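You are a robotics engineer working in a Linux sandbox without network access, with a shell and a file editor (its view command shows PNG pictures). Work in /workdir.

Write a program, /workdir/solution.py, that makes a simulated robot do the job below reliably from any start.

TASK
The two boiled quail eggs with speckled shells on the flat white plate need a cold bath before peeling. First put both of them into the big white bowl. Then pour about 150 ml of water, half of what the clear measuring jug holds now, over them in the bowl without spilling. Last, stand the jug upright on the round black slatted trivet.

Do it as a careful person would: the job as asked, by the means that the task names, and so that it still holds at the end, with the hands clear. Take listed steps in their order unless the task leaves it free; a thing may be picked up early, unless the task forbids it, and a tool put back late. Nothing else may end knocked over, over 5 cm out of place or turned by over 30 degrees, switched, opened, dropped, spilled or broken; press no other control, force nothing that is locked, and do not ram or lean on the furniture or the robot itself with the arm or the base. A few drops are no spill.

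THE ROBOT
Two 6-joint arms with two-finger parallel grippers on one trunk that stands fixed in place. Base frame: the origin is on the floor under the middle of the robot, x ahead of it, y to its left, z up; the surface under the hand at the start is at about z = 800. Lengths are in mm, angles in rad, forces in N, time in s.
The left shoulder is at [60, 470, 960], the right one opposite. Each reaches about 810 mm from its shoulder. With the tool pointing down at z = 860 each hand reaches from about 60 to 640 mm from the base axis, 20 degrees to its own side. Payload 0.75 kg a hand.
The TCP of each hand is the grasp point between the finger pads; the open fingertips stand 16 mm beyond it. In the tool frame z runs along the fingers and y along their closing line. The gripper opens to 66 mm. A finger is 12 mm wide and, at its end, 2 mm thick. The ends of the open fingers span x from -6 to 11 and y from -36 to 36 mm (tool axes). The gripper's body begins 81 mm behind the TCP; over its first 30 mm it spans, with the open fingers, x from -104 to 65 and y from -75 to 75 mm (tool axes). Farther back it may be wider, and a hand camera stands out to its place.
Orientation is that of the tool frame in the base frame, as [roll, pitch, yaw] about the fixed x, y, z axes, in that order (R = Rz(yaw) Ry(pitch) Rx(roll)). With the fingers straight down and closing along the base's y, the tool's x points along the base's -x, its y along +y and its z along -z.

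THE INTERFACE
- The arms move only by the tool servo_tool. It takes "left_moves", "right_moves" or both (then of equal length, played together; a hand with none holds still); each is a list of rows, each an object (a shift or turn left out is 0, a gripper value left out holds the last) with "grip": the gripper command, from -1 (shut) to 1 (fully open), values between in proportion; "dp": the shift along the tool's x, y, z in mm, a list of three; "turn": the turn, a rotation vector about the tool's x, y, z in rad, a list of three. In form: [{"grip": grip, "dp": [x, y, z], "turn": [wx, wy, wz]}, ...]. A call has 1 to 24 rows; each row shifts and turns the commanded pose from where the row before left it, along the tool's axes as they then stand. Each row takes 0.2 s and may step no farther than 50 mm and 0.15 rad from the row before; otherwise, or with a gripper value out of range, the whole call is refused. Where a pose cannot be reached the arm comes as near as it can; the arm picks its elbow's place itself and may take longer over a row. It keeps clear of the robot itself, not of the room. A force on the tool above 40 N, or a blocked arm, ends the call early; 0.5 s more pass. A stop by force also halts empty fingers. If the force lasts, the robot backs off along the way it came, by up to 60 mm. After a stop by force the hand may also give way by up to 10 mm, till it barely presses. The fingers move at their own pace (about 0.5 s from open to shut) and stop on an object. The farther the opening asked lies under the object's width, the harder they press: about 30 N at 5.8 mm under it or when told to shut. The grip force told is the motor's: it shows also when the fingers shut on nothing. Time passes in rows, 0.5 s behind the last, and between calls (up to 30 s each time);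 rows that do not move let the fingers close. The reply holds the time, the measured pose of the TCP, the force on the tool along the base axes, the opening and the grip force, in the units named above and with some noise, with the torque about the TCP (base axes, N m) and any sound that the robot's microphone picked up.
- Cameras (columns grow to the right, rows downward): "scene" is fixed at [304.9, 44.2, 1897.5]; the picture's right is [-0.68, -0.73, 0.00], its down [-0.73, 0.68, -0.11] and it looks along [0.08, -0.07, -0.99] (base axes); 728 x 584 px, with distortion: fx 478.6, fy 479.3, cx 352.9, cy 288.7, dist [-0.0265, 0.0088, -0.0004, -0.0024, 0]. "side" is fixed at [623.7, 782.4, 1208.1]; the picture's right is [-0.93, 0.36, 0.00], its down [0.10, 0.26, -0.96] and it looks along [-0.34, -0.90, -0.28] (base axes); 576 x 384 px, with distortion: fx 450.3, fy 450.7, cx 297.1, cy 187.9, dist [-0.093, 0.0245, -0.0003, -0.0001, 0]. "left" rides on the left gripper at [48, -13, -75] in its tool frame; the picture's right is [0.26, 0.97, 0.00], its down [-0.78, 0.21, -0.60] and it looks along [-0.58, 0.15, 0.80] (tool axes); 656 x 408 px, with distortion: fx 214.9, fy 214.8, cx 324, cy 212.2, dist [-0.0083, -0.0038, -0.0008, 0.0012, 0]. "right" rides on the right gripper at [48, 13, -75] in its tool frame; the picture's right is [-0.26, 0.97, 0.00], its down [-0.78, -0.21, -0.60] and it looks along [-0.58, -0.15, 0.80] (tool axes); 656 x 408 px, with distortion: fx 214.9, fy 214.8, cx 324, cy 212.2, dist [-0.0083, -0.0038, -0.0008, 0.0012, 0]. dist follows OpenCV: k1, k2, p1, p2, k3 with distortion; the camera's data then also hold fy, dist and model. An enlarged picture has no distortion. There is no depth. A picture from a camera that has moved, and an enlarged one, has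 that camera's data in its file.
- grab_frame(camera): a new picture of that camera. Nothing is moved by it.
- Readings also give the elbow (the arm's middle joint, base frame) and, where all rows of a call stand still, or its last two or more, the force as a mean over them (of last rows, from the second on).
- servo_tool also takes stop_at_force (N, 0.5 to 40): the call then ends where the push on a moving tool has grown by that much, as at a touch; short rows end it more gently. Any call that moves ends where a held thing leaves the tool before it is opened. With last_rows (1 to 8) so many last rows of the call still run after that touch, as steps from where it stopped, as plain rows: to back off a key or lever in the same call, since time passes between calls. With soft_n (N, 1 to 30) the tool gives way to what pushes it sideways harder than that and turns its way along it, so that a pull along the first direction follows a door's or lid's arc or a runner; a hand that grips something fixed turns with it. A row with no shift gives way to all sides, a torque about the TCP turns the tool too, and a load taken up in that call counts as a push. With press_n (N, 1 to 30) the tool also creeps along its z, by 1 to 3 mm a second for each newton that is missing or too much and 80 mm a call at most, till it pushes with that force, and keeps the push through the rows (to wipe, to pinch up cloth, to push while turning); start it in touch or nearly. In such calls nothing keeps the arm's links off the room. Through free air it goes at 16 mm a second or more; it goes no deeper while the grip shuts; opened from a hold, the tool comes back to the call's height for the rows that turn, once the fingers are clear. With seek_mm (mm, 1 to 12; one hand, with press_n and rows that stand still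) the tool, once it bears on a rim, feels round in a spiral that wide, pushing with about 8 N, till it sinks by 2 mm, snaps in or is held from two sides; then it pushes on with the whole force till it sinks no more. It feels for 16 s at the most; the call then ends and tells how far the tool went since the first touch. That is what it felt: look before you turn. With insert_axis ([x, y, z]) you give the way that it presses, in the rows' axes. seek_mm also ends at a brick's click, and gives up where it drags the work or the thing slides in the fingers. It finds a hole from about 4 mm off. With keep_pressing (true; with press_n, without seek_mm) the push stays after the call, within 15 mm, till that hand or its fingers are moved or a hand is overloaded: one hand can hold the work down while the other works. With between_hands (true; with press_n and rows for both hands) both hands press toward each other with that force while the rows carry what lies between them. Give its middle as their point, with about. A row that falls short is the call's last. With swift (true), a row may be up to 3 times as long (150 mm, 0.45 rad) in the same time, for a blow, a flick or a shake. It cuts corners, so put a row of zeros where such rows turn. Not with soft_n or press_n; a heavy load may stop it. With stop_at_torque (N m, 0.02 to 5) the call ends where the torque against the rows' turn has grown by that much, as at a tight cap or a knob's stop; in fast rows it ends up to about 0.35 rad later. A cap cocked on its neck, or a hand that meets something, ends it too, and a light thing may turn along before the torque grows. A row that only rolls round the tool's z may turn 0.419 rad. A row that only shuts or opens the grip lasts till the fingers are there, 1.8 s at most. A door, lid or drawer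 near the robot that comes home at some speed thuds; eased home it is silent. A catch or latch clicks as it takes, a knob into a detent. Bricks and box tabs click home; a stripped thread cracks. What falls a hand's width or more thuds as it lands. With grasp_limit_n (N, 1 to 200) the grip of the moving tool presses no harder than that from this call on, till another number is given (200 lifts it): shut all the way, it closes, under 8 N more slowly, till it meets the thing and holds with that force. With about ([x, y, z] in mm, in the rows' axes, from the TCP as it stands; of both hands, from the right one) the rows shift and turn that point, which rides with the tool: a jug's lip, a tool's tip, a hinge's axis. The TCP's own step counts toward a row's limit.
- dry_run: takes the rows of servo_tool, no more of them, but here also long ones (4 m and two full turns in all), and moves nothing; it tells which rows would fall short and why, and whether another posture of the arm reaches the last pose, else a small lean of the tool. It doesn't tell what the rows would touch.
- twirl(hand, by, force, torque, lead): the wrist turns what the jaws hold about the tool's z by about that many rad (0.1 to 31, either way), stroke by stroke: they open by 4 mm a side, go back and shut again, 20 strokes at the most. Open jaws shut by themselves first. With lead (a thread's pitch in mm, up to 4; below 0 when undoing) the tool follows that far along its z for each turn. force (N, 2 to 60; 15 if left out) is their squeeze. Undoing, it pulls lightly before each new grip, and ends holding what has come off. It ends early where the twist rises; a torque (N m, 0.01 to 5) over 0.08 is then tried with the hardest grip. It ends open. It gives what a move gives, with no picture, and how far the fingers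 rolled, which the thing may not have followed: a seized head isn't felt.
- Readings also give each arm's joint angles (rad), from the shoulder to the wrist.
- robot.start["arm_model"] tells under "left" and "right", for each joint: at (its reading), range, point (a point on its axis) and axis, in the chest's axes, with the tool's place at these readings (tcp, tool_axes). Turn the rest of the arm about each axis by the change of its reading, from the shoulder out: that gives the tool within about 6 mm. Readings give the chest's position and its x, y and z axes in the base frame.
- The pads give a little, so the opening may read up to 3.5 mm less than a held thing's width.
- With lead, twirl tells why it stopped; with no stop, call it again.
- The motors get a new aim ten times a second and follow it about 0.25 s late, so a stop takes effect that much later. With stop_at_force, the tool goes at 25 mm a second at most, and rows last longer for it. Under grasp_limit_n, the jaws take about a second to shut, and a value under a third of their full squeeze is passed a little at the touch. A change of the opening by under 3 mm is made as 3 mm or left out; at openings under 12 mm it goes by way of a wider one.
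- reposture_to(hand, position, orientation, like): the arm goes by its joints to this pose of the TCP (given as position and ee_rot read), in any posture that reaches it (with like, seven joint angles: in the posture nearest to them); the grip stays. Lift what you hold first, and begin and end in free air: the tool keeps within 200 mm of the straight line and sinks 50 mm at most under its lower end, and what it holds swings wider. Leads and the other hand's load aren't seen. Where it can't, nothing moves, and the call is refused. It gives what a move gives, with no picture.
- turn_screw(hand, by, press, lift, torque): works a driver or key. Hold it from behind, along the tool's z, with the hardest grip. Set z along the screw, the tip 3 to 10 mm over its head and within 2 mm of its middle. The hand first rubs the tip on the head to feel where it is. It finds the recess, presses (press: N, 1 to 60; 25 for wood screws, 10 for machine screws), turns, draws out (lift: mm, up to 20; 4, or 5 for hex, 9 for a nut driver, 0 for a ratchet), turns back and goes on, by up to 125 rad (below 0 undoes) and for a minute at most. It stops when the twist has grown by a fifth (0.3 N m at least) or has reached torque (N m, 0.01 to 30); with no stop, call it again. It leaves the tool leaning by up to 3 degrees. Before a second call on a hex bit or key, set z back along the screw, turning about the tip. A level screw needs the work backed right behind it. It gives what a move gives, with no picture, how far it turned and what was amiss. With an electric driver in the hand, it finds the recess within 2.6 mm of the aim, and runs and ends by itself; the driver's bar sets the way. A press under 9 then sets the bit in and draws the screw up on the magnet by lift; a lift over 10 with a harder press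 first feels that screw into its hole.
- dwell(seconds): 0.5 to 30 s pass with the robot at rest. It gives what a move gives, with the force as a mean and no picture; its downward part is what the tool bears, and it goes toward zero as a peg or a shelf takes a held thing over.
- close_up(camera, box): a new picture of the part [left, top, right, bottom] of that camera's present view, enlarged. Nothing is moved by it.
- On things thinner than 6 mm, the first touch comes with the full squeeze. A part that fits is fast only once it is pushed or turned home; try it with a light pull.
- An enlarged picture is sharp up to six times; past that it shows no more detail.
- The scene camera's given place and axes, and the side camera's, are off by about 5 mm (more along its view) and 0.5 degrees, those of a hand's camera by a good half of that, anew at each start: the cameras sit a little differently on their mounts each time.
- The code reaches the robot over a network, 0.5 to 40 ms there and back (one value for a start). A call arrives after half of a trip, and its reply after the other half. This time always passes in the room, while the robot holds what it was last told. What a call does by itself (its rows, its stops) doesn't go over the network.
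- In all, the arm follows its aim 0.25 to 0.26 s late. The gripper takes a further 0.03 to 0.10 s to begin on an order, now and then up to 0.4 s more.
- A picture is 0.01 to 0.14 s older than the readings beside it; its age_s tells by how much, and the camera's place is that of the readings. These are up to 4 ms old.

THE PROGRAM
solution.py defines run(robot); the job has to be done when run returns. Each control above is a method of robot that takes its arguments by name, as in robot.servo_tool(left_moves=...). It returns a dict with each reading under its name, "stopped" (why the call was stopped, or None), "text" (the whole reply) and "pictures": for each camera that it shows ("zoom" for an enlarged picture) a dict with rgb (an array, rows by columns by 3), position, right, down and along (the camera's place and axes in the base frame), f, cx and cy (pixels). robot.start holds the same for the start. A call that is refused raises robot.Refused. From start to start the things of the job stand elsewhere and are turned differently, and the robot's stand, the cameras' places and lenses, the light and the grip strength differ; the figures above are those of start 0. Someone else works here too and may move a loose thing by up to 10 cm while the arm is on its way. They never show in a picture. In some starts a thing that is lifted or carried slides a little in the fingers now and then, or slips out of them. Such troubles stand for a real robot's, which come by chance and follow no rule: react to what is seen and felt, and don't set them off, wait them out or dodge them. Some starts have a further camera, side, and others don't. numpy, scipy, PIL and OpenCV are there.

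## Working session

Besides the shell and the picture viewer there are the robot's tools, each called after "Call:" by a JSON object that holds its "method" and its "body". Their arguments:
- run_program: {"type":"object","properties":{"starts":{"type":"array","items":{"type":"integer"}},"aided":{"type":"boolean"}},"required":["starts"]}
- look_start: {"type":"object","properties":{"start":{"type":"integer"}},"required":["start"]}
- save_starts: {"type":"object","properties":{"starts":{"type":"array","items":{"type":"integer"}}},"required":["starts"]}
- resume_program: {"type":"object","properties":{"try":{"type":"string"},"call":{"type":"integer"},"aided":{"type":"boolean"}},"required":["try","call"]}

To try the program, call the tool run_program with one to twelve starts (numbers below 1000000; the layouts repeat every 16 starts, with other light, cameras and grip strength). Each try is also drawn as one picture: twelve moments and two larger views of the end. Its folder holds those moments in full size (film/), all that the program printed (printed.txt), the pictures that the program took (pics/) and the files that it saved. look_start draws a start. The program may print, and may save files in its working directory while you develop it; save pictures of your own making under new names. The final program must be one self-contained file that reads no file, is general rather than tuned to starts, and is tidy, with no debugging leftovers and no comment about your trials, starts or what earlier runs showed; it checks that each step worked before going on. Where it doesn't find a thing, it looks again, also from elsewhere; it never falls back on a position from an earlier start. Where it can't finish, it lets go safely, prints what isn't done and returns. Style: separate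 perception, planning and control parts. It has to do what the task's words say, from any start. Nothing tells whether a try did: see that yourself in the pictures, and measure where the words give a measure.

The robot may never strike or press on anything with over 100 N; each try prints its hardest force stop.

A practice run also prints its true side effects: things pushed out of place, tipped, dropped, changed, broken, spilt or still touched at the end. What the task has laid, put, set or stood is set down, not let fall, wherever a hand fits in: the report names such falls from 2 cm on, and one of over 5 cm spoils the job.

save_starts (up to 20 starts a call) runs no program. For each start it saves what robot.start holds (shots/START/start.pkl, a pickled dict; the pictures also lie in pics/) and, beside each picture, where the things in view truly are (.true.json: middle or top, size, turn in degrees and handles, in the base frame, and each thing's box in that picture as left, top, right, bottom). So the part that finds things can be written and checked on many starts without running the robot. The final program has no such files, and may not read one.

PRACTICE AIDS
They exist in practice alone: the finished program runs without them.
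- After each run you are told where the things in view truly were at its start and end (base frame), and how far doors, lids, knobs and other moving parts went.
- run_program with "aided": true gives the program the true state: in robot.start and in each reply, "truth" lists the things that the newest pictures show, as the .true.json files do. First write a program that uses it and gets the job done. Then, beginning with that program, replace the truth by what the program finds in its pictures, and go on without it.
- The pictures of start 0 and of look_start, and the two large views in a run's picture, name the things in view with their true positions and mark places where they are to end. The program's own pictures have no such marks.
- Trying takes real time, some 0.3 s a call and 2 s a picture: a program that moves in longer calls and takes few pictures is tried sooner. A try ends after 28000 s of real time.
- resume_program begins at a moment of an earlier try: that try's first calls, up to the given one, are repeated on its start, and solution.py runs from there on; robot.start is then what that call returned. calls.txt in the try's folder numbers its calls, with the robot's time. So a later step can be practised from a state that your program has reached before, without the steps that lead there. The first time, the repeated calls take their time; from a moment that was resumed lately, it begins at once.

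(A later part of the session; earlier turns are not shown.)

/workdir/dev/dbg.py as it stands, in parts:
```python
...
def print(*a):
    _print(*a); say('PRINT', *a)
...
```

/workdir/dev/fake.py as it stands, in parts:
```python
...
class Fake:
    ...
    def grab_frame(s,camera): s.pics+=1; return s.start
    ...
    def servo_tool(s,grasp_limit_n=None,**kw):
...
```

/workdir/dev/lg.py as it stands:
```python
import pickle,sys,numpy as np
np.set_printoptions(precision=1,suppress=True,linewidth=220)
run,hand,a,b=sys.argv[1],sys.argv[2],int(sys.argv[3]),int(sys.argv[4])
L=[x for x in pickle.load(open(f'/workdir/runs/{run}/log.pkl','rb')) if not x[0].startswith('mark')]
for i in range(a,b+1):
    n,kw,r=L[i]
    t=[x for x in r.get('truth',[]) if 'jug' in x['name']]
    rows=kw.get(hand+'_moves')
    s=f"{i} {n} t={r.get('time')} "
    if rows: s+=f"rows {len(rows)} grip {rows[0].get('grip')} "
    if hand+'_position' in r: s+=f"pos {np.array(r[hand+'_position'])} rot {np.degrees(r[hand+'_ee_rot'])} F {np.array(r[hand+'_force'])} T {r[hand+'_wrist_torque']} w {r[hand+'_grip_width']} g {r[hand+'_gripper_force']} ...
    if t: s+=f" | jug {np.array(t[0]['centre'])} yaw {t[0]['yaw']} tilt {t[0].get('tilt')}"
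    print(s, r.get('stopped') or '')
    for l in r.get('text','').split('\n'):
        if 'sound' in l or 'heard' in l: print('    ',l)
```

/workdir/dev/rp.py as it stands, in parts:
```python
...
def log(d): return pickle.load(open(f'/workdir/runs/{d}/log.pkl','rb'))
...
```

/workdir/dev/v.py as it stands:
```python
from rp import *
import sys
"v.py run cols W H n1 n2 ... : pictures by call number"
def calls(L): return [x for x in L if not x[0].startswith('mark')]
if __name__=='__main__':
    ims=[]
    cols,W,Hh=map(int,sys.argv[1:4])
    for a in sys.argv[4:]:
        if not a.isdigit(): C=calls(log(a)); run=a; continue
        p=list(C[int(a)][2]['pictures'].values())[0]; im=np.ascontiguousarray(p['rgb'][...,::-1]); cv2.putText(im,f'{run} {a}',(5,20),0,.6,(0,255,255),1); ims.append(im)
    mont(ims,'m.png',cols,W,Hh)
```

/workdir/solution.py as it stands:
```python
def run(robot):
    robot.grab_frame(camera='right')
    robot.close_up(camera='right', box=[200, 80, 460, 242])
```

```bash
cd /workdir/dev && ls /workdir/runs/038_start332/pics /workdir/runs/039_start332/pics; python - <<'E'
import cv2,glob,numpy as np
rows=[]
for r in ('038','039'):
    fs=sorted(glob.glob(f'/workdir/runs/{r}_start332/pics/*.png'))[-2:]
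    ims=[cv2.resize(((cv2.imread(f)/255.)**.7*255).astype(np.uint8),(984,612),interpolation=cv2.INTER_CUBIC) for f in fs]; print(fs)
    rows.append(np.hstack(ims))
cv2.imwrite('m.png',np.vstack(rows))
E
```

```text
/workdir/runs/038_start332/pics:
109_right.json
109_right.png
110_zoom.json
110_zoom.png

/workdir/runs/039_start332/pics:
135_right.json
135_right.png
136_zoom.json
136_zoom.png
['/workdir/runs/038_start332/pics/109_right.png', '/workdir/runs/038_start332/pics/110_zoom.png']
['/workdir/runs/039_start332/pics/135_right.png', '/workdir/runs/039_start332/pics/136_zoom.png']
```

View /workdir/dev/m.png

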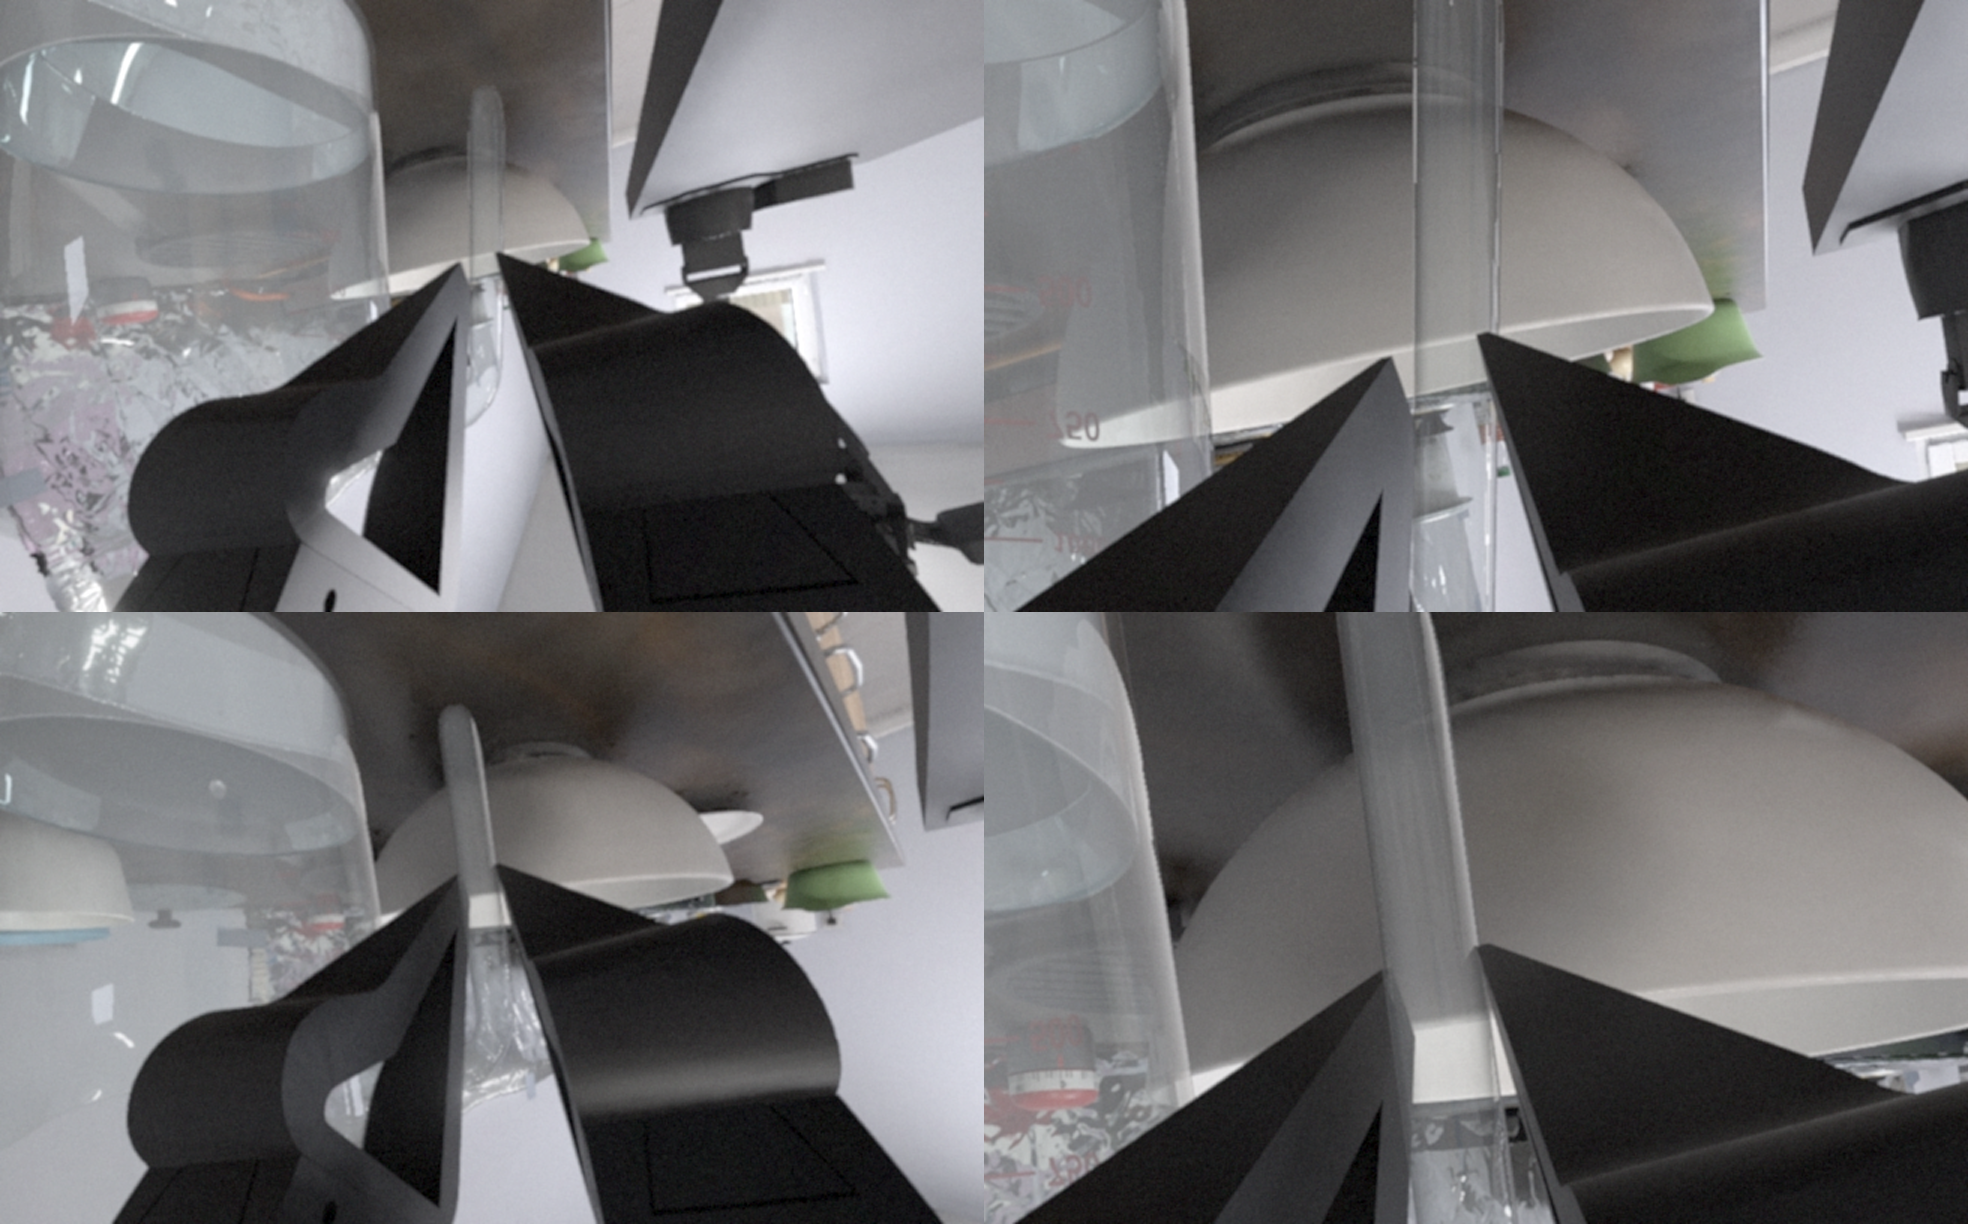

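Call:
{"method": "resume_program", "body": {"try": "037_start332", "call": 89}}

```text
start 332: the program ran to its end; ended at 132 s after 2 calls; force stops 0; side effects: jug is still touched; picture: runs/040_start332/film.png
truly, at the start (base frame, mm): quail egg middle [426.0, 300.0, 819.0], turned -48.0 degrees; serving bowl middle [370.0, 60.0, 850.0], turned -90.0 degrees; quail egg middle [359.0, 248.0, 819.0], turned 81.0 degrees; measuring jug middle [340.0, -177.0, 872.0], turned 157.0 degrees; trivet middle [631.0, 22.0, 809.0], turned 84.0 degrees; side plate middle [380.0, 300.0, 810.0], turned -90.0 degrees; cup of peas middle [530.0, -240.0, 838.0], turned -90.0 degrees; right burner knob middle [539.0, 432.0, 851.0], turned to 0.0 degrees (shut 0.0, open 160.0)
truly, at the end (base frame, mm): quail egg middle [392.0, 72.0, 821.0], turned -53.0 degrees; serving bowl middle [370.0, 60.0, 850.0], turned -90.0 degrees; quail egg middle [342.0, 64.0, 821.0], turned 154.0 degrees; measuring jug middle [346.0, -171.0, 873.0], turned 156.0 degrees; trivet middle [631.0, 22.0, 809.0], turned 84.0 degrees; cup of peas middle [530.0, -240.0, 838.0], turned -90.0 degrees; cup of sweetcorn middle [655.0, -285.0, 838.0], turned -90.0 degrees
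truly, parts that move: right burner knob turns from 0 (shut) to 160 (open) degrees: 0 at the start, 0 to 0 on the way, 0 at the end
```

Call:
{"method": "resume_program", "body": {"try": "037_start332", "call": 110}}

```text
start 332: the program ran to its end; ended at 170 s after 2 calls; force stops 0; side effects: jug is still touched; picture: runs/041_start332/film.png
truly, at the start (base frame, mm): quail egg middle [426.0, 300.0, 819.0], turned -48.0 degrees; serving bowl middle [370.0, 60.0, 850.0], turned -90.0 degrees; quail egg middle [359.0, 248.0, 819.0], turned 81.0 degrees; measuring jug middle [340.0, -177.0, 872.0], turned 157.0 degrees; trivet middle [631.0, 22.0, 809.0], turned 84.0 degrees; side plate middle [380.0, 300.0, 810.0], turned -90.0 degrees; cup of peas middle [530.0, -240.0, 838.0], turned -90.0 degrees; right burner knob middle [539.0, 432.0, 851.0], turned to 0.0 degrees (shut 0.0, open 160.0)
truly, at the end (base frame, mm): quail egg middle [392.0, 72.0, 821.0], turned -53.0 degrees; serving bowl middle [370.0, 60.0, 850.0], turned -90.0 degrees; quail egg middle [342.0, 64.0, 821.0], turned 154.0 degrees; measuring jug middle [321.0, -116.0, 873.0], turned 134.0 degrees; trivet middle [631.0, 22.0, 809.0], turned 84.0 degrees; cup of peas middle [530.0, -240.0, 838.0], turned -90.0 degrees; side plate middle [380.0, 300.0, 810.0], turned -90.0 degrees
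truly, parts that move: right burner knob turns from 0 (shut) to 160 (open) degrees: 0 at the start, 0 to 0 on the way, 0 at the end
```

Call:
{"method": "resume_program", "body": {"try": "036_start231", "call": 87}}

```text
start 231: the program ran to its end; ended at 117 s after 2 calls; force stops 0; side effects: jug is still touched; picture: runs/042_start231/film.png
truly, at the start (base frame, mm): quail egg middle [379.0, 195.0, 819.0], turned -173.0 degrees; serving bowl middle [370.0, -40.0, 850.0], turned -90.0 degrees; quail egg middle [327.0, 177.0, 819.0], turned -141.0 degrees; measuring jug middle [336.0, -295.0, 872.0], turned 100.0 degrees; trivet middle [598.0, -108.0, 809.0], turned -1.0 degrees; side plate middle [380.0, 200.0, 810.0], turned -90.0 degrees; cup of peas middle [530.0, -340.0, 838.0], turned -90.0 degrees; right burner knob middle [539.0, 332.0, 851.0], turned to 0.0 degrees (shut 0.0, open 160.0)
truly, at the end (base frame, mm): quail egg middle [390.0, -68.0, 821.0], turned -45.0 degrees; serving bowl middle [370.0, -40.0, 850.0], turned -90.0 degrees; quail egg middle [352.0, -22.0, 821.0], turned 120.0 degrees; measuring jug middle [337.0, -293.0, 873.0], turned 100.0 degrees; trivet middle [598.0, -108.0, 809.0], turned -1.0 degrees; cup of peas middle [530.0, -340.0, 838.0], turned -90.0 degrees; cup of sweetcorn middle [655.0, -385.0, 838.0], turned -90.0 degrees; side plate middle [380.0, 200.0, 810.0], turned -90.0 degrees
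truly, parts that move: right burner knob turns from 0 (shut) to 160 (open) degrees: 0 at the start, 0 to 0 on the way, 0 at the end
```

Call:
{"method": "resume_program", "body": {"try": "037_start231", "call": 87}}

```text
start 231: the program ran to its end; ended at 129 s after 2 calls; force stops 0; side effects: jug is still touched; picture: runs/043_start231/film.png
truly, at the start (base frame, mm): quail egg middle [379.0, 195.0, 819.0], turned -173.0 degrees; serving bowl middle [370.0, -40.0, 850.0], turned -90.0 degrees; quail egg middle [327.0, 177.0, 819.0], turned -141.0 degrees; measuring jug middle [336.0, -295.0, 872.0], turned 100.0 degrees; trivet middle [598.0, -108.0, 809.0], turned -1.0 degrees; side plate middle [380.0, 200.0, 810.0], turned -90.0 degrees; cup of peas middle [530.0, -340.0, 838.0], turned -90.0 degrees; right burner knob middle [539.0, 332.0, 851.0], turned to 0.0 degrees (shut 0.0, open 160.0)
truly, at the end (base frame, mm): quail egg middle [388.0, -66.0, 821.0], turned -52.0 degrees; serving bowl middle [370.0, -40.0, 850.0], turned -90.0 degrees; quail egg middle [352.0, -20.0, 821.0], turned 121.0 degrees; measuring jug middle [345.0, -287.0, 872.0], turned 101.0 degrees; trivet middle [598.0, -108.0, 809.0], turned -1.0 degrees; cup of peas middle [530.0, -340.0, 838.0], turned -90.0 degrees; cup of sweetcorn middle [655.0, -385.0, 838.0], turned -90.0 degrees; side plate middle [380.0, 200.0, 810.0], turned -90.0 degrees
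truly, parts that move: right burner knob turns from 0 (shut) to 160 (open) degrees: 0 at the start, 0 to 0 on the way, 0 at the end
```

```bash
cd /workdir/dev && python - <<'E'
import cv2,glob,numpy as np
ims=[]
for r in ('040_start332','041_start332','042_start231','043_start231'):
    f=sorted(glob.glob(f'/workdir/runs/{r}/pics/*_right.png'))[-1]
    im=cv2.resize(((cv2.imread(f)/255.)**.7*255).astype(np.uint8),(984,612),interpolation=cv2.INTER_CUBIC); cv2.putText(im,r,(700,30),0,1,(0,255,255),2); ims.append(im)
cv2.imwrite('m.png',np.vstack([np.hstack(ims[:2]),np.hstack(ims[2:])]))
E
python lg.py 037_start332 right 80 89;python lg.py 037_start332 right 104 111; python lg.py 036_start231 right 80 88; python lg.py 037_start231 right 80 88
```

```text
80 servo_tool t=111.6 rows 1 grip None pos [ 254.5 -205.5  918.9] rot [ 173.8   59.5 -110.3] F [1.5 2.5 4.3] T [-0.31, -0.06, -0.27] w 28.1 g 0.0 
81 grab_frame t=None  
82 servo_tool t=119.1 rows 1 grip None pos [ 246.6 -202.4  923.5] rot [ 169.    61.1 -112.7] F [-9.4 -2.5  3.3] T [-0.23, -0.04, -0.24] w 28.1 g 0.1 
83 servo_tool t=119.9 rows 1 grip None pos [ 249.7 -201.   925. ] rot [ 169.1   61.8 -112.9] F [-10.3  -2.6   4.1] T [-0.37, -0.05, -0.1] w 28.1 g 0.1 
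84 grab_frame t=None  
85 servo_tool t=127.5 rows 3 grip None pos [ 255.3 -184.8  917.4] rot [ 168.7   62.1 -113.5] F [-6.7 -8.6  2.7] T [0.2, 0.04, 0.29] w 28.1 g 0.1 
86 servo_tool t=128.7 rows 3 grip None pos [ 261.3 -166.8  906.9] rot [ 170.    61.5 -111.7] F [-6.7 -9.1  3.6] T [0.26, -0.02, 0.24] w 28.1 g 0.0 
87 servo_tool t=129.8 rows 3 grip None pos [ 267.3 -149.5  897.5] rot [ 170.5   61.6 -111.1] F [-7.6 -8.4  7.2] T [-0.34, -0.09, -0.22] w 28.1 g 0.0 
88 servo_tool t=130.7 rows 1 grip -1.0 pos [ 267.6 -148.6  897.9] rot [ 170.1   61.8 -111.7] F [-5.4 -7.5  3.3] T [0.17, 0.03, 0.06] w 9.5 g 22.1 
89 dwell t=131.7 pos [ 267.7 -148.5  897.9] rot [ 170.1   61.8 -111.7] F [-5.  -6.5  4.2] T [0.14, 0.04, 0.01] w 9.5 g 21.8 
104 servo_tool t=158.9 rows 1 grip None pos [232.2 -98.  926.5] rot [ 179.7   54.3 -138.2] F [-1.3  4.9  3.5] T [0.0, -0.17, -0.32] w 28.1 g 0.0 
105 grab_frame t=None  
106 servo_tool t=165.9 rows 3 grip None pos [242.5 -90.  913.5] rot [ 179.3   53.8 -138.2] F [ -4.4 -11.2   2.8] T [0.05, -0.21, -0.28] w 28.1 g 0.1 
107 servo_tool t=167.0 rows 3 grip None pos [256.1 -73.3 904.3] rot [ 179.6   54.6 -137.4] F [ -5.7 -11.3   3.4] T [0.04, -0.22, -0.28] w 28.1 g 0.1 
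108 servo_tool t=168.1 rows 3 grip None pos [266.4 -58.7 895.9] rot [ 178.6   54.8 -137.3] F [ -8.  -11.4   4.9] T [-0.06, -0.18, -0.36] w 28.1 g 0.0 
109 servo_tool t=169.1 rows 1 grip -1.0 pos [267.3 -57.6 896.4] rot [ 178.9   55.2 -136.6] F [-4.5 -7.5  5.9] T [-0.32, -0.2, -0.43] w 9.9 g 21.8 
110 dwell t=170.1 pos [267.4 -57.5 896.5] rot [ 178.9   55.2 -136.6] F [-4.4 -6.4  5.6] T [-0.44, -0.25, -0.43] w 9.9 g 21.6 
111 servo_tool t=172.2 rows 8 grip None pos [265.7 -64.9 918.9] rot [-172.4   52.  -131.3] F [  1.4  -0.1 -14.1] T [0.35, 0.49, 0.36] w 10.3 g 22.0 
80 servo_tool t=110.5 rows 1 grip None pos [ 275.1 -235.2  922.9] rot [-178.8   45.9 -172.1] F [1.3 3.2 7.8] T [-0.3, -0.12, -0.36] w 28.0 g 0.0 
81 grab_frame t=None  
82 servo_tool t=112.3 rows 3 grip None pos [ 290.  -234.5  909.7] rot [-178.9   45.8 -172. ] F [-1.3  1.2  6.6] T [-0.26, -0.13, -0.32] w 28.0 g 0.0 
83 servo_tool t=113.5 rows 3 grip None pos [ 308.  -237.4  895.8] rot [-179.    45.6 -172.2] F [-5.6 -5.1  3.8] T [-0.23, -0.18, -0.34] w 28.0 g 0.0 
84 servo_tool t=114.6 rows 3 grip None pos [ 323.8 -237.2  885.8] rot [-179.4   45.6 -172.6] F [-8.4 -8.7  2.5] T [-0.25, -0.19, -0.36] w 28.0 g 0.0 
85 servo_tool t=115.3 rows 1 grip None pos [ 326.6 -235.2  886.8] rot [-179.6   46.4 -172.3] F [ -6.4 -11.5   6.1] T [-0.18, 0.2, 0.15] w 28.0 g 0.2 
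86 servo_tool t=116.2 rows 1 grip -1.0 pos [ 327.7 -234.8  886.9] rot [-179.7   46.6 -172.3] F [-6.  -8.2  1.8] T [-0.44, -0.54, -0.13] w 9.8 g 23.9 
87 dwell t=117.2 pos [ 327.7 -234.7  886.9] rot [-179.7   46.5 -172.3] F [-6.2 -7.8  2.9] T [-0.37, -0.37, -0.08] w 9.8 g 24.6 
88 servo_tool t=119.5 rows 9 grip None pos [ 322.4 -239.1  921.3] rot [-173.    44.3 -168.6] F [  1.4  -1.4 -16.1] T [0.72, 0.18, 0.37] w 9.9 g 24.0 
80 servo_tool t=116.8 rows 1 grip None pos [ 284.8 -242.2  920.6] rot [-177.8   46.9 -174.7] F [ 2.1 13.9 -3.5] T [-0.15, -0.17, -0.06] w 28.0 g 0.1 
81 grab_frame t=None  
82 servo_tool t=123.6 rows 3 grip None pos [ 299.4 -242.8  911. ] rot [-179.2   47.1 -175.9] F [-4.2 -2.9  4.8] T [-0.25, -0.13, -0.32] w 28.0 g 0.0 
83 servo_tool t=124.7 rows 3 grip None pos [ 314.8 -238.2  895.1] rot [-178.7   46.6 -176.2] F [-7.  -9.9  3. ] T [-0.27, -0.14, -0.33] w 28.0 g 0.2 
84 servo_tool t=125.9 rows 3 grip None pos [ 332.1 -230.2  885.3] rot [-178.8   47.1 -175.8] F [-12.  -9.   9.] T [-0.73, -0.23, -0.66] w 28.0 g 0.0 
85 servo_tool t=126.6 rows 1 grip None pos [ 334.5 -228.5  886.2] rot [-179.2   47.6 -175.6] F [-6.   1.3 12.2] T [-0.96, -0.08, -0.68] w 28.0 g 0.1 
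86 servo_tool t=127.5 rows 1 grip -1.0 pos [ 336.  -229.   886.1] rot [-179.6   47.6 -176. ] F [-3.8  2.4  9.9] T [-0.77, -0.32, -0.56] w 9.9 g 23.9 
87 dwell t=128.6 pos [ 336.  -229.   886.1] rot [-179.6   47.6 -176. ] F [-3.6  2.6  9.4] T [-0.78, -0.34, -0.5] w 9.9 g 23.7 
88 servo_tool t=130.9 rows 9 grip None pos [ 329.6 -235.7  917.8] rot [-172.3   45.1 -172.1] F [  0.8  -2.2 -15.3] T [0.72, 0.19, 0.36] w 9.7 g 24.3 
```

View /workdir/dev/m.png

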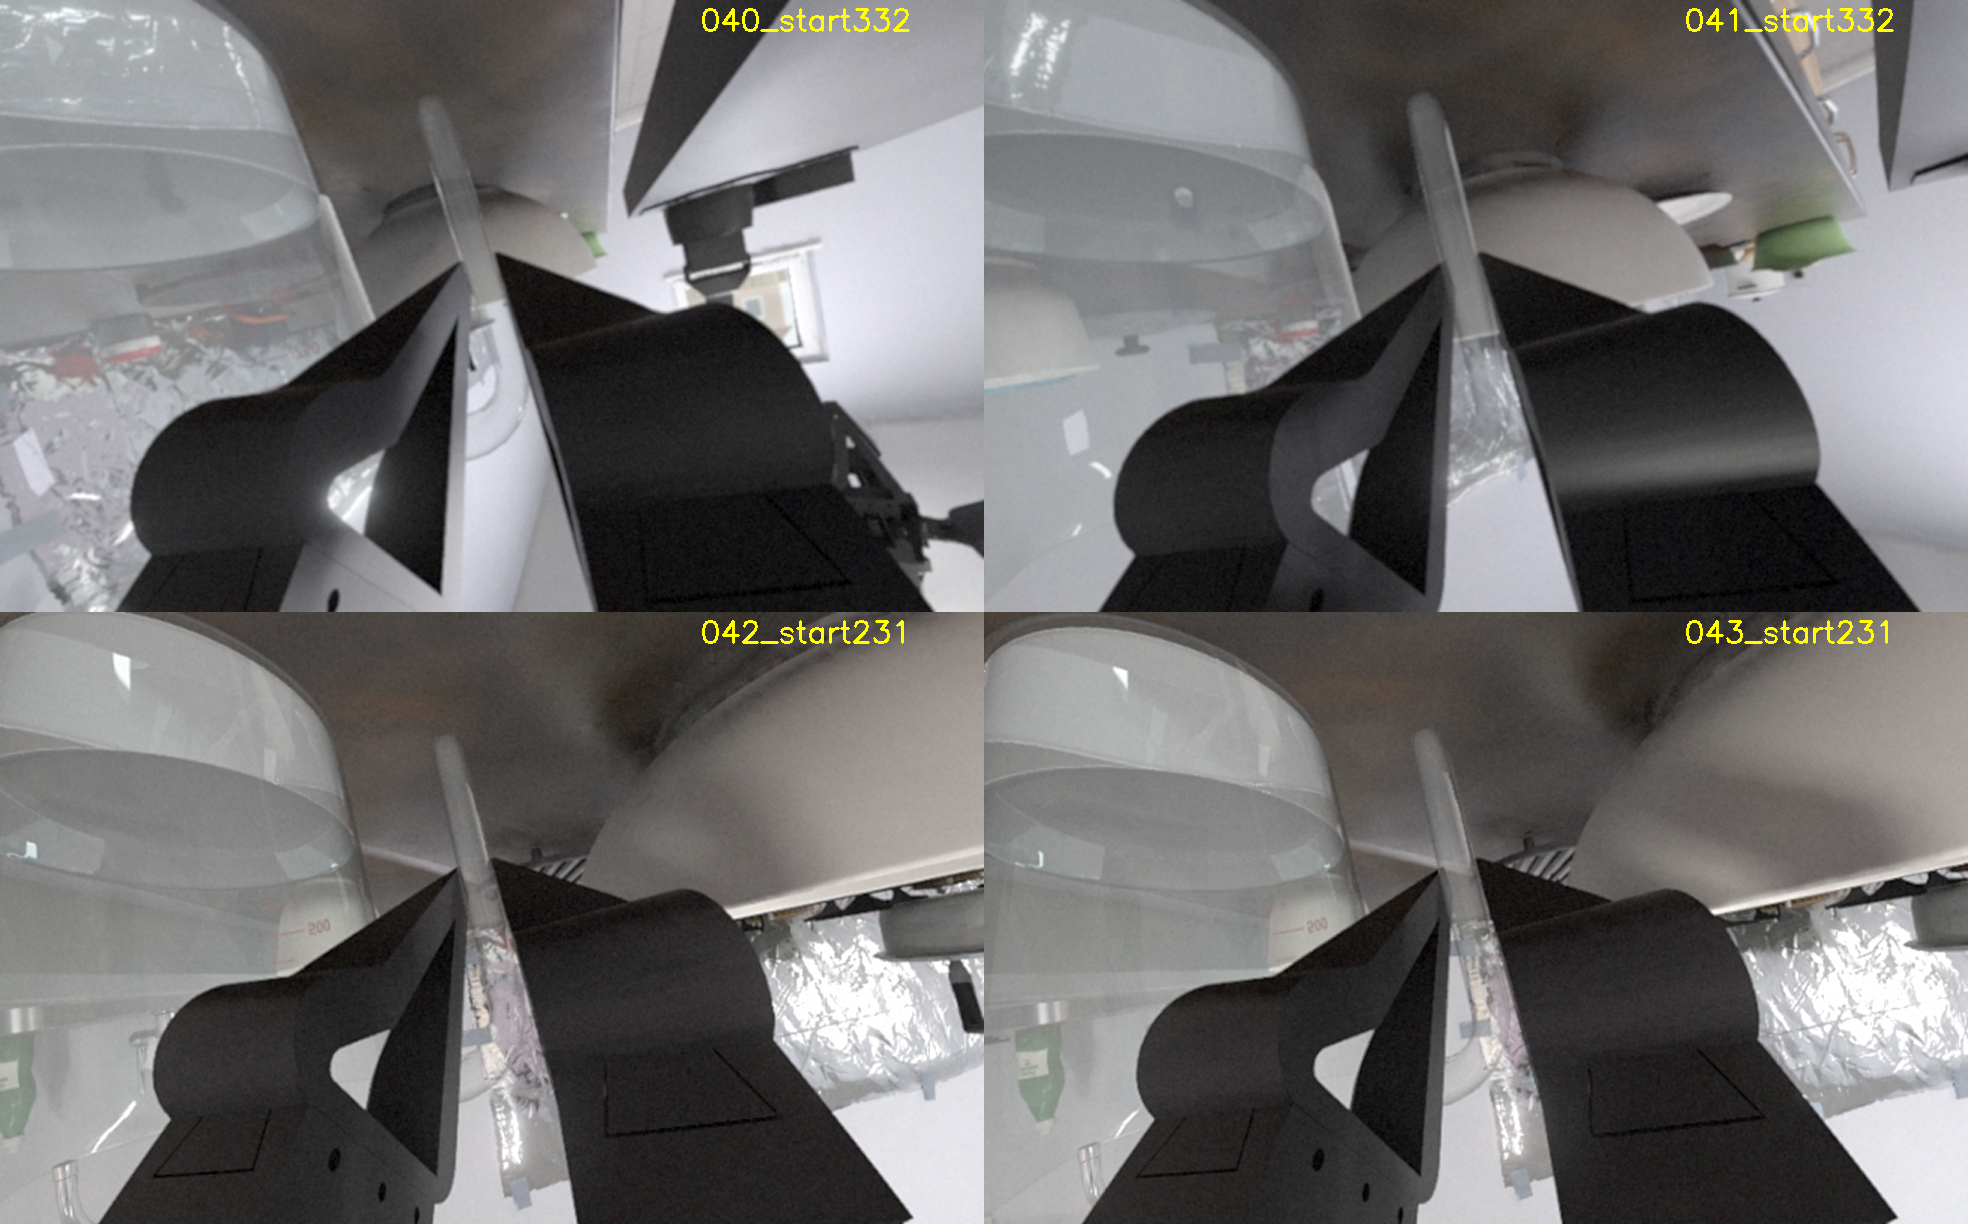

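```bash
cd /workdir/dev && cat > ex1.py <<'E'
"ex1.py RUN first last depth : program that goes deeper, then repeats the logged calls"
from v import *
run,a,b,d=sys.argv[1],int(sys.argv[2]),int(sys.argv[3]),float(sys.argv[4])
C=calls(log(run)); seq=[(n,kw) for n,kw,r in C[a:b+1] if n in('servo_tool','dwell')]
hand=[k for k in seq[0][1] if k.endswith('_moves')][0][:-6]
open('/workdir/solution.py','w').write(f'''SEQ={seq!r}
def run(robot):
    d={d}
    if d: robot.servo_tool({hand}_moves=[{{'dp':[0,0,d/2]}}]*2)
    for n,kw in SEQ:
        r=getattr(robot,n)(**kw)
        print(n,r['time'],r['{hand}_position'],r['{hand}_grip_width'],r['{hand}_force'],r['stopped'])
        if n=='dwell' or len(kw.get('{hand}_moves',[]))>1: robot.grab_frame(camera='{hand}')
        if r['stopped']: break
''')
E
python ex1.py 037_start332 88 91 0; head -c 600 /workdir/solution.py
```

```text
SEQ=[('servo_tool', {'right_moves': [{'grip': -1.0}], 'grasp_limit_n': 200}), ('dwell', {'seconds': 0.5}), ('servo_tool', {'right_moves': [{'dp': [-4.7431423169038, 0.5812691062515114, -2.887944155559012], 'turn': [0.004843985137101459, 1.874135012301732e-05, -0.008435706100755749]}, {'dp': [-4.74776373846214, 0.5272415565627284, -2.890717918215728], 'turn': [0.004843985137101493, 1.8741350123001845e-05, -0.008435706100755698]}, {'dp': [-4.751929136043145, 0.47316414285813835, -2.893229931728797], 'turn': [0.0048439851371014616, 1.8741350122969722e-05, -0.00843570610075572]}, {'dp': [-4.755638
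```

Call:
{"method": "resume_program", "body": {"try": "037_start332", "call": 87}}

```text
start 332: the program ran to its end; ended at 136 s after 7 calls; force stops 0; side effects: none; picture: runs/044_start332/film.png
truly, at the start (base frame, mm): quail egg middle [426.0, 300.0, 819.0], turned -48.0 degrees; serving bowl middle [370.0, 60.0, 850.0], turned -90.0 degrees; quail egg middle [359.0, 248.0, 819.0], turned 81.0 degrees; measuring jug middle [340.0, -177.0, 872.0], turned 157.0 degrees; trivet middle [631.0, 22.0, 809.0], turned 84.0 degrees; side plate middle [380.0, 300.0, 810.0], turned -90.0 degrees; cup of peas middle [530.0, -240.0, 838.0], turned -90.0 degrees; right burner knob middle [539.0, 432.0, 851.0], turned to 0.0 degrees (shut 0.0, open 160.0)
truly, at the end (base frame, mm): quail egg middle [392.0, 72.0, 821.0], turned -53.0 degrees; serving bowl middle [370.0, 60.0, 850.0], turned -90.0 degrees; quail egg middle [342.0, 64.0, 821.0], turned 154.0 degrees; measuring jug middle [318.0, -144.0, 872.0], turned 152.0 degrees; trivet middle [631.0, 22.0, 809.0], turned 84.0 degrees; cup of peas middle [530.0, -240.0, 838.0], turned -90.0 degrees; cup of sweetcorn middle [655.0, -285.0, 838.0], turned -90.0 degrees
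truly, parts that move: right burner knob turns from 0 (shut) to 160 (open) degrees: 0 at the start, 0 to 0 on the way, 0 at the end
servo_tool 130.7 [267.6, -148.5, 897.8] 9.5 [-4.8, -8.3, 3.6] None
dwell 131.7 [267.7, -148.4, 897.8] 9.5 [-4.9, -8.3, 3.4] None
servo_tool 134.1 [262.5, -152.7, 931.2] 10.3 [2.2, -1.6, -16.2] None
servo_tool 136.1 [264.2, -149.4, 971.7] 0.0 [0.2, 2.4, 4.7] stopped in row 6 (right hand): the held thing left the tool; the commanded pose is now the measured one
```

```bash
cd /workdir/dev && python ex1.py 037_start332 88 91 8
```

```text
(no output)
```

Call:
{"method": "resume_program", "body": {"try": "037_start332", "call": 87}}

```text
start 332: the program ran to its end; ended at 138 s after 8 calls; force stops 0; side effects: jug is still touched; picture: runs/045_start332/film.png
truly, at the start (base frame, mm): quail egg middle [426.0, 300.0, 819.0], turned -48.0 degrees; serving bowl middle [370.0, 60.0, 850.0], turned -90.0 degrees; quail egg middle [359.0, 248.0, 819.0], turned 81.0 degrees; measuring jug middle [340.0, -177.0, 872.0], turned 157.0 degrees; trivet middle [631.0, 22.0, 809.0], turned 84.0 degrees; side plate middle [380.0, 300.0, 810.0], turned -90.0 degrees; cup of peas middle [530.0, -240.0, 838.0], turned -90.0 degrees; right burner knob middle [539.0, 432.0, 851.0], turned to 0.0 degrees (shut 0.0, open 160.0)
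truly, at the end (base frame, mm): quail egg middle [392.0, 72.0, 821.0], turned -53.0 degrees; serving bowl middle [370.0, 60.0, 850.0], turned -90.0 degrees; quail egg middle [342.0, 64.0, 821.0], turned 154.0 degrees; measuring jug middle [353.0, -143.0, 996.0], turned 169.0 degrees; trivet middle [631.0, 22.0, 809.0], turned 84.0 degrees; cup of peas middle [530.0, -240.0, 838.0], turned -90.0 degrees
truly, parts that move: right burner knob turns from 0 (shut) to 160 (open) degrees: 0 at the start, 0 to 0 on the way, 0 at the end
servo_tool 131.6 [268.7, -141.2, 893.6] 9.9 [-5.9, -10.3, 2.7] None
dwell 132.6 [268.8, -141.0, 893.6] 9.9 [-5.1, -9.4, 2.1] None
servo_tool 135.1 [264.0, -145.1, 927.3] 10.3 [3.2, -1.3, -16.8] None
servo_tool 138.4 [269.0, -140.6, 1025.7] 10.3 [-0.6, 3.1, -14.9] None
```

```bash
cd /workdir/dev && python ex1.py 037_start332 88 91 4; for r in 034_start225 031_start105; do echo $r; grep -n "PLAN\|closed\|STOP\|AGAIN\|held" /workdir/runs/$r/trace.txt; done; ls -d /workdir/runs/*58
```

```text
034_start225
11:[23]   closed 25.6
27:[54]   closed 25.8
36:[74] PLAN 5.46 HandleGrasp(hand='right', side=1, pitch=0.96, skew=0.0, flip=False) pour None rest [325. -42. 800.] 30 h 935.0
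44:[86]   closed 9.9
46:[88]    STOP stopped in row 10 (right hand): the held thing left the tool; the commanded pose is now the measured one
49:[95] PLAN NONE
52:[101] PLAN NONE
55:[107] PLAN NONE
58:[113] PLAN NONE
61:[119] PLAN NONE
031_start105
11:[21]   closed 25.8
27:[52]   closed 25.2
36:[71] PLAN 2.55 HandleGrasp(hand='right', side=1, pitch=0.96, skew=0.0, flip=True) pour 30 rest [608.   5. 818.] 10 h 935.0
44:[85]   closed 9.6
49:[90]   held [-19.7  -9.   -8.3] [-2.4 -1.4  1.4] 
73:[146]   held [-10.5   4.9  -8.3] [-2.4 -1.4  1.4] 
/workdir/runs/023_start58
/workdir/runs/024_start58
/workdir/runs/025_start58
/workdir/runs/026_start58
/workdir/runs/027_start58
/workdir/runs/028_start58
```

Call:
{"method": "resume_program", "body": {"try": "037_start332", "call": 87}}

```text
start 332: the program ran to its end; ended at 138 s after 8 calls; force stops 0; side effects: jug is still touched; picture: runs/046_start332/film.png
truly, at the start (base frame, mm): quail egg middle [426.0, 300.0, 819.0], turned -48.0 degrees; serving bowl middle [370.0, 60.0, 850.0], turned -90.0 degrees; quail egg middle [359.0, 248.0, 819.0], turned 81.0 degrees; measuring jug middle [340.0, -177.0, 872.0], turned 157.0 degrees; trivet middle [631.0, 22.0, 809.0], turned 84.0 degrees; side plate middle [380.0, 300.0, 810.0], turned -90.0 degrees; cup of peas middle [530.0, -240.0, 838.0], turned -90.0 degrees; right burner knob middle [539.0, 432.0, 851.0], turned to 0.0 degrees (shut 0.0, open 160.0)
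truly, at the end (base frame, mm): quail egg middle [392.0, 72.0, 821.0], turned -53.0 degrees; serving bowl middle [370.0, 60.0, 850.0], turned -90.0 degrees; quail egg middle [342.0, 64.0, 821.0], turned 154.0 degrees; measuring jug middle [351.0, -146.0, 994.0], turned 168.0 degrees; trivet middle [631.0, 22.0, 809.0], turned 84.0 degrees; cup of peas middle [530.0, -240.0, 838.0], turned -90.0 degrees
truly, parts that move: right burner knob turns from 0 (shut) to 160 (open) degrees: 0 at the start, 0 to 0 on the way, 0 at the end
servo_tool 131.6 [268.0, -145.3, 895.5] 9.9 [-6.3, -10.9, 2.8] None
dwell 132.6 [268.1, -145.1, 895.5] 9.9 [-5.4, -8.8, 3.4] None
servo_tool 135.0 [263.2, -148.8, 929.5] 10.3 [4.8, -0.4, -14.8] None
servo_tool 138.3 [267.7, -144.3, 1027.8] 10.3 [0.2, 2.8, -14.2] None
```

```bash
cd /workdir/dev && python ex1.py 037_start332 88 91 15
```

```text
(no output)
```

Call:
{"method": "resume_program", "body": {"try": "037_start332", "call": 87}}

```text
start 332: the program ran to its end; ended at 137 s after 8 calls; force stops 0; side effects: none; picture: runs/047_start332/film.png
truly, at the start (base frame, mm): quail egg middle [426.0, 300.0, 819.0], turned -48.0 degrees; serving bowl middle [370.0, 60.0, 850.0], turned -90.0 degrees; quail egg middle [359.0, 248.0, 819.0], turned 81.0 degrees; measuring jug middle [340.0, -177.0, 872.0], turned 157.0 degrees; trivet middle [631.0, 22.0, 809.0], turned 84.0 degrees; side plate middle [380.0, 300.0, 810.0], turned -90.0 degrees; cup of peas middle [530.0, -240.0, 838.0], turned -90.0 degrees; right burner knob middle [539.0, 432.0, 851.0], turned to 0.0 degrees (shut 0.0, open 160.0)
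truly, at the end (base frame, mm): quail egg middle [392.0, 72.0, 821.0], turned -53.0 degrees; serving bowl middle [370.0, 60.0, 850.0], turned -90.0 degrees; quail egg middle [342.0, 64.0, 821.0], turned 154.0 degrees; measuring jug middle [323.0, -111.0, 872.0], turned 130.0 degrees; trivet middle [631.0, 22.0, 809.0], turned 84.0 degrees; cup of peas middle [530.0, -240.0, 838.0], turned -90.0 degrees; cup of sweetcorn middle [655.0, -285.0, 838.0], turned -90.0 degrees
truly, parts that move: right burner knob turns from 0 (shut) to 160 (open) degrees: 0 at the start, 0 to 0 on the way, 0 at the end
servo_tool 131.6 [269.5, -134.6, 890.5] 9.5 [-7.1, -9.5, 2.4] None
dwell 132.6 [269.6, -134.5, 890.5] 9.5 [-6.3, -8.8, 2.0] None
servo_tool 135.0 [266.1, -139.1, 924.9] 10.3 [4.3, -0.2, -15.6] None
servo_tool 136.9 [266.1, -138.0, 956.6] 0.0 [-0.4, -0.2, 1.3] stopped in row 5 (right hand): the held thing left the tool; the commanded pose is now the measured one
```

```bash
cd /workdir/dev && python ex1.py 037_start332 88 91 22
```

```text
(no output)
```

Call:
{"method": "resume_program", "body": {"try": "037_start332", "call": 87}}

```text
start 332: the program ran to its end; ended at 137 s after 8 calls; force stops 0; side effects: none; picture: runs/048_start332/film.png
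truly, at the start (base frame, mm): quail egg middle [426.0, 300.0, 819.0], turned -48.0 degrees; serving bowl middle [370.0, 60.0, 850.0], turned -90.0 degrees; quail egg middle [359.0, 248.0, 819.0], turned 81.0 degrees; measuring jug middle [340.0, -177.0, 872.0], turned 157.0 degrees; trivet middle [631.0, 22.0, 809.0], turned 84.0 degrees; side plate middle [380.0, 300.0, 810.0], turned -90.0 degrees; cup of peas middle [530.0, -240.0, 838.0], turned -90.0 degrees; right burner knob middle [539.0, 432.0, 851.0], turned to 0.0 degrees (shut 0.0, open 160.0)
truly, at the end (base frame, mm): quail egg middle [392.0, 72.0, 821.0], turned -53.0 degrees; serving bowl middle [370.0, 60.0, 850.0], turned -90.0 degrees; quail egg middle [342.0, 64.0, 821.0], turned 154.0 degrees; measuring jug middle [323.0, -131.0, 872.0], turned 143.0 degrees; trivet middle [631.0, 22.0, 809.0], turned 84.0 degrees; cup of peas middle [530.0, -240.0, 838.0], turned -90.0 degrees; cup of sweetcorn middle [655.0, -285.0, 838.0], turned -90.0 degrees
truly, parts that move: right burner knob turns from 0 (shut) to 160 (open) degrees: 0 at the start, 0 to 0 on the way, 0 at the end
servo_tool 131.6 [270.9, -128.8, 887.3] 9.1 [-6.4, -10.8, 4.2] None
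dwell 132.6 [270.9, -128.6, 887.3] 9.1 [-6.8, -9.5, 4.8] None
servo_tool 135.0 [268.4, -132.9, 923.6] 9.9 [4.6, 1.9, -14.4] None
servo_tool 137.0 [266.7, -131.5, 959.7] 0.0 [-2.9, -0.1, 2.9] stopped in row 6 (right hand): the held thing left the tool; the commanded pose is now the measured one
```

```bash
cd /workdir/dev && python - <<'E'
import cv2,glob,numpy as np
rows=[]
for r,d in (('044',0),('046',4),('045',8),('047',15),('048',22)):
    ims=[]
    for f in sorted(glob.glob(f'/workdir/runs/{r}_start332/pics/*_right.png'))[-3:]:
        im=cv2.resize(((cv2.imread(f)/255.)**.7*255).astype(np.uint8),(984,612),interpolation=cv2.INTER_CUBIC)[:560,:800]; im=cv2.resize(im,(640,448),interpolation=cv2.INTER_AREA); cv2.putText(im,f'+{d}',(560,30),0,1,(0,255,255),2); ims.append(im)
    rows.append(np.hstack(ims))
cv2.imwrite('m.png',np.vstack(rows))
E
```

```text
(no output)
```

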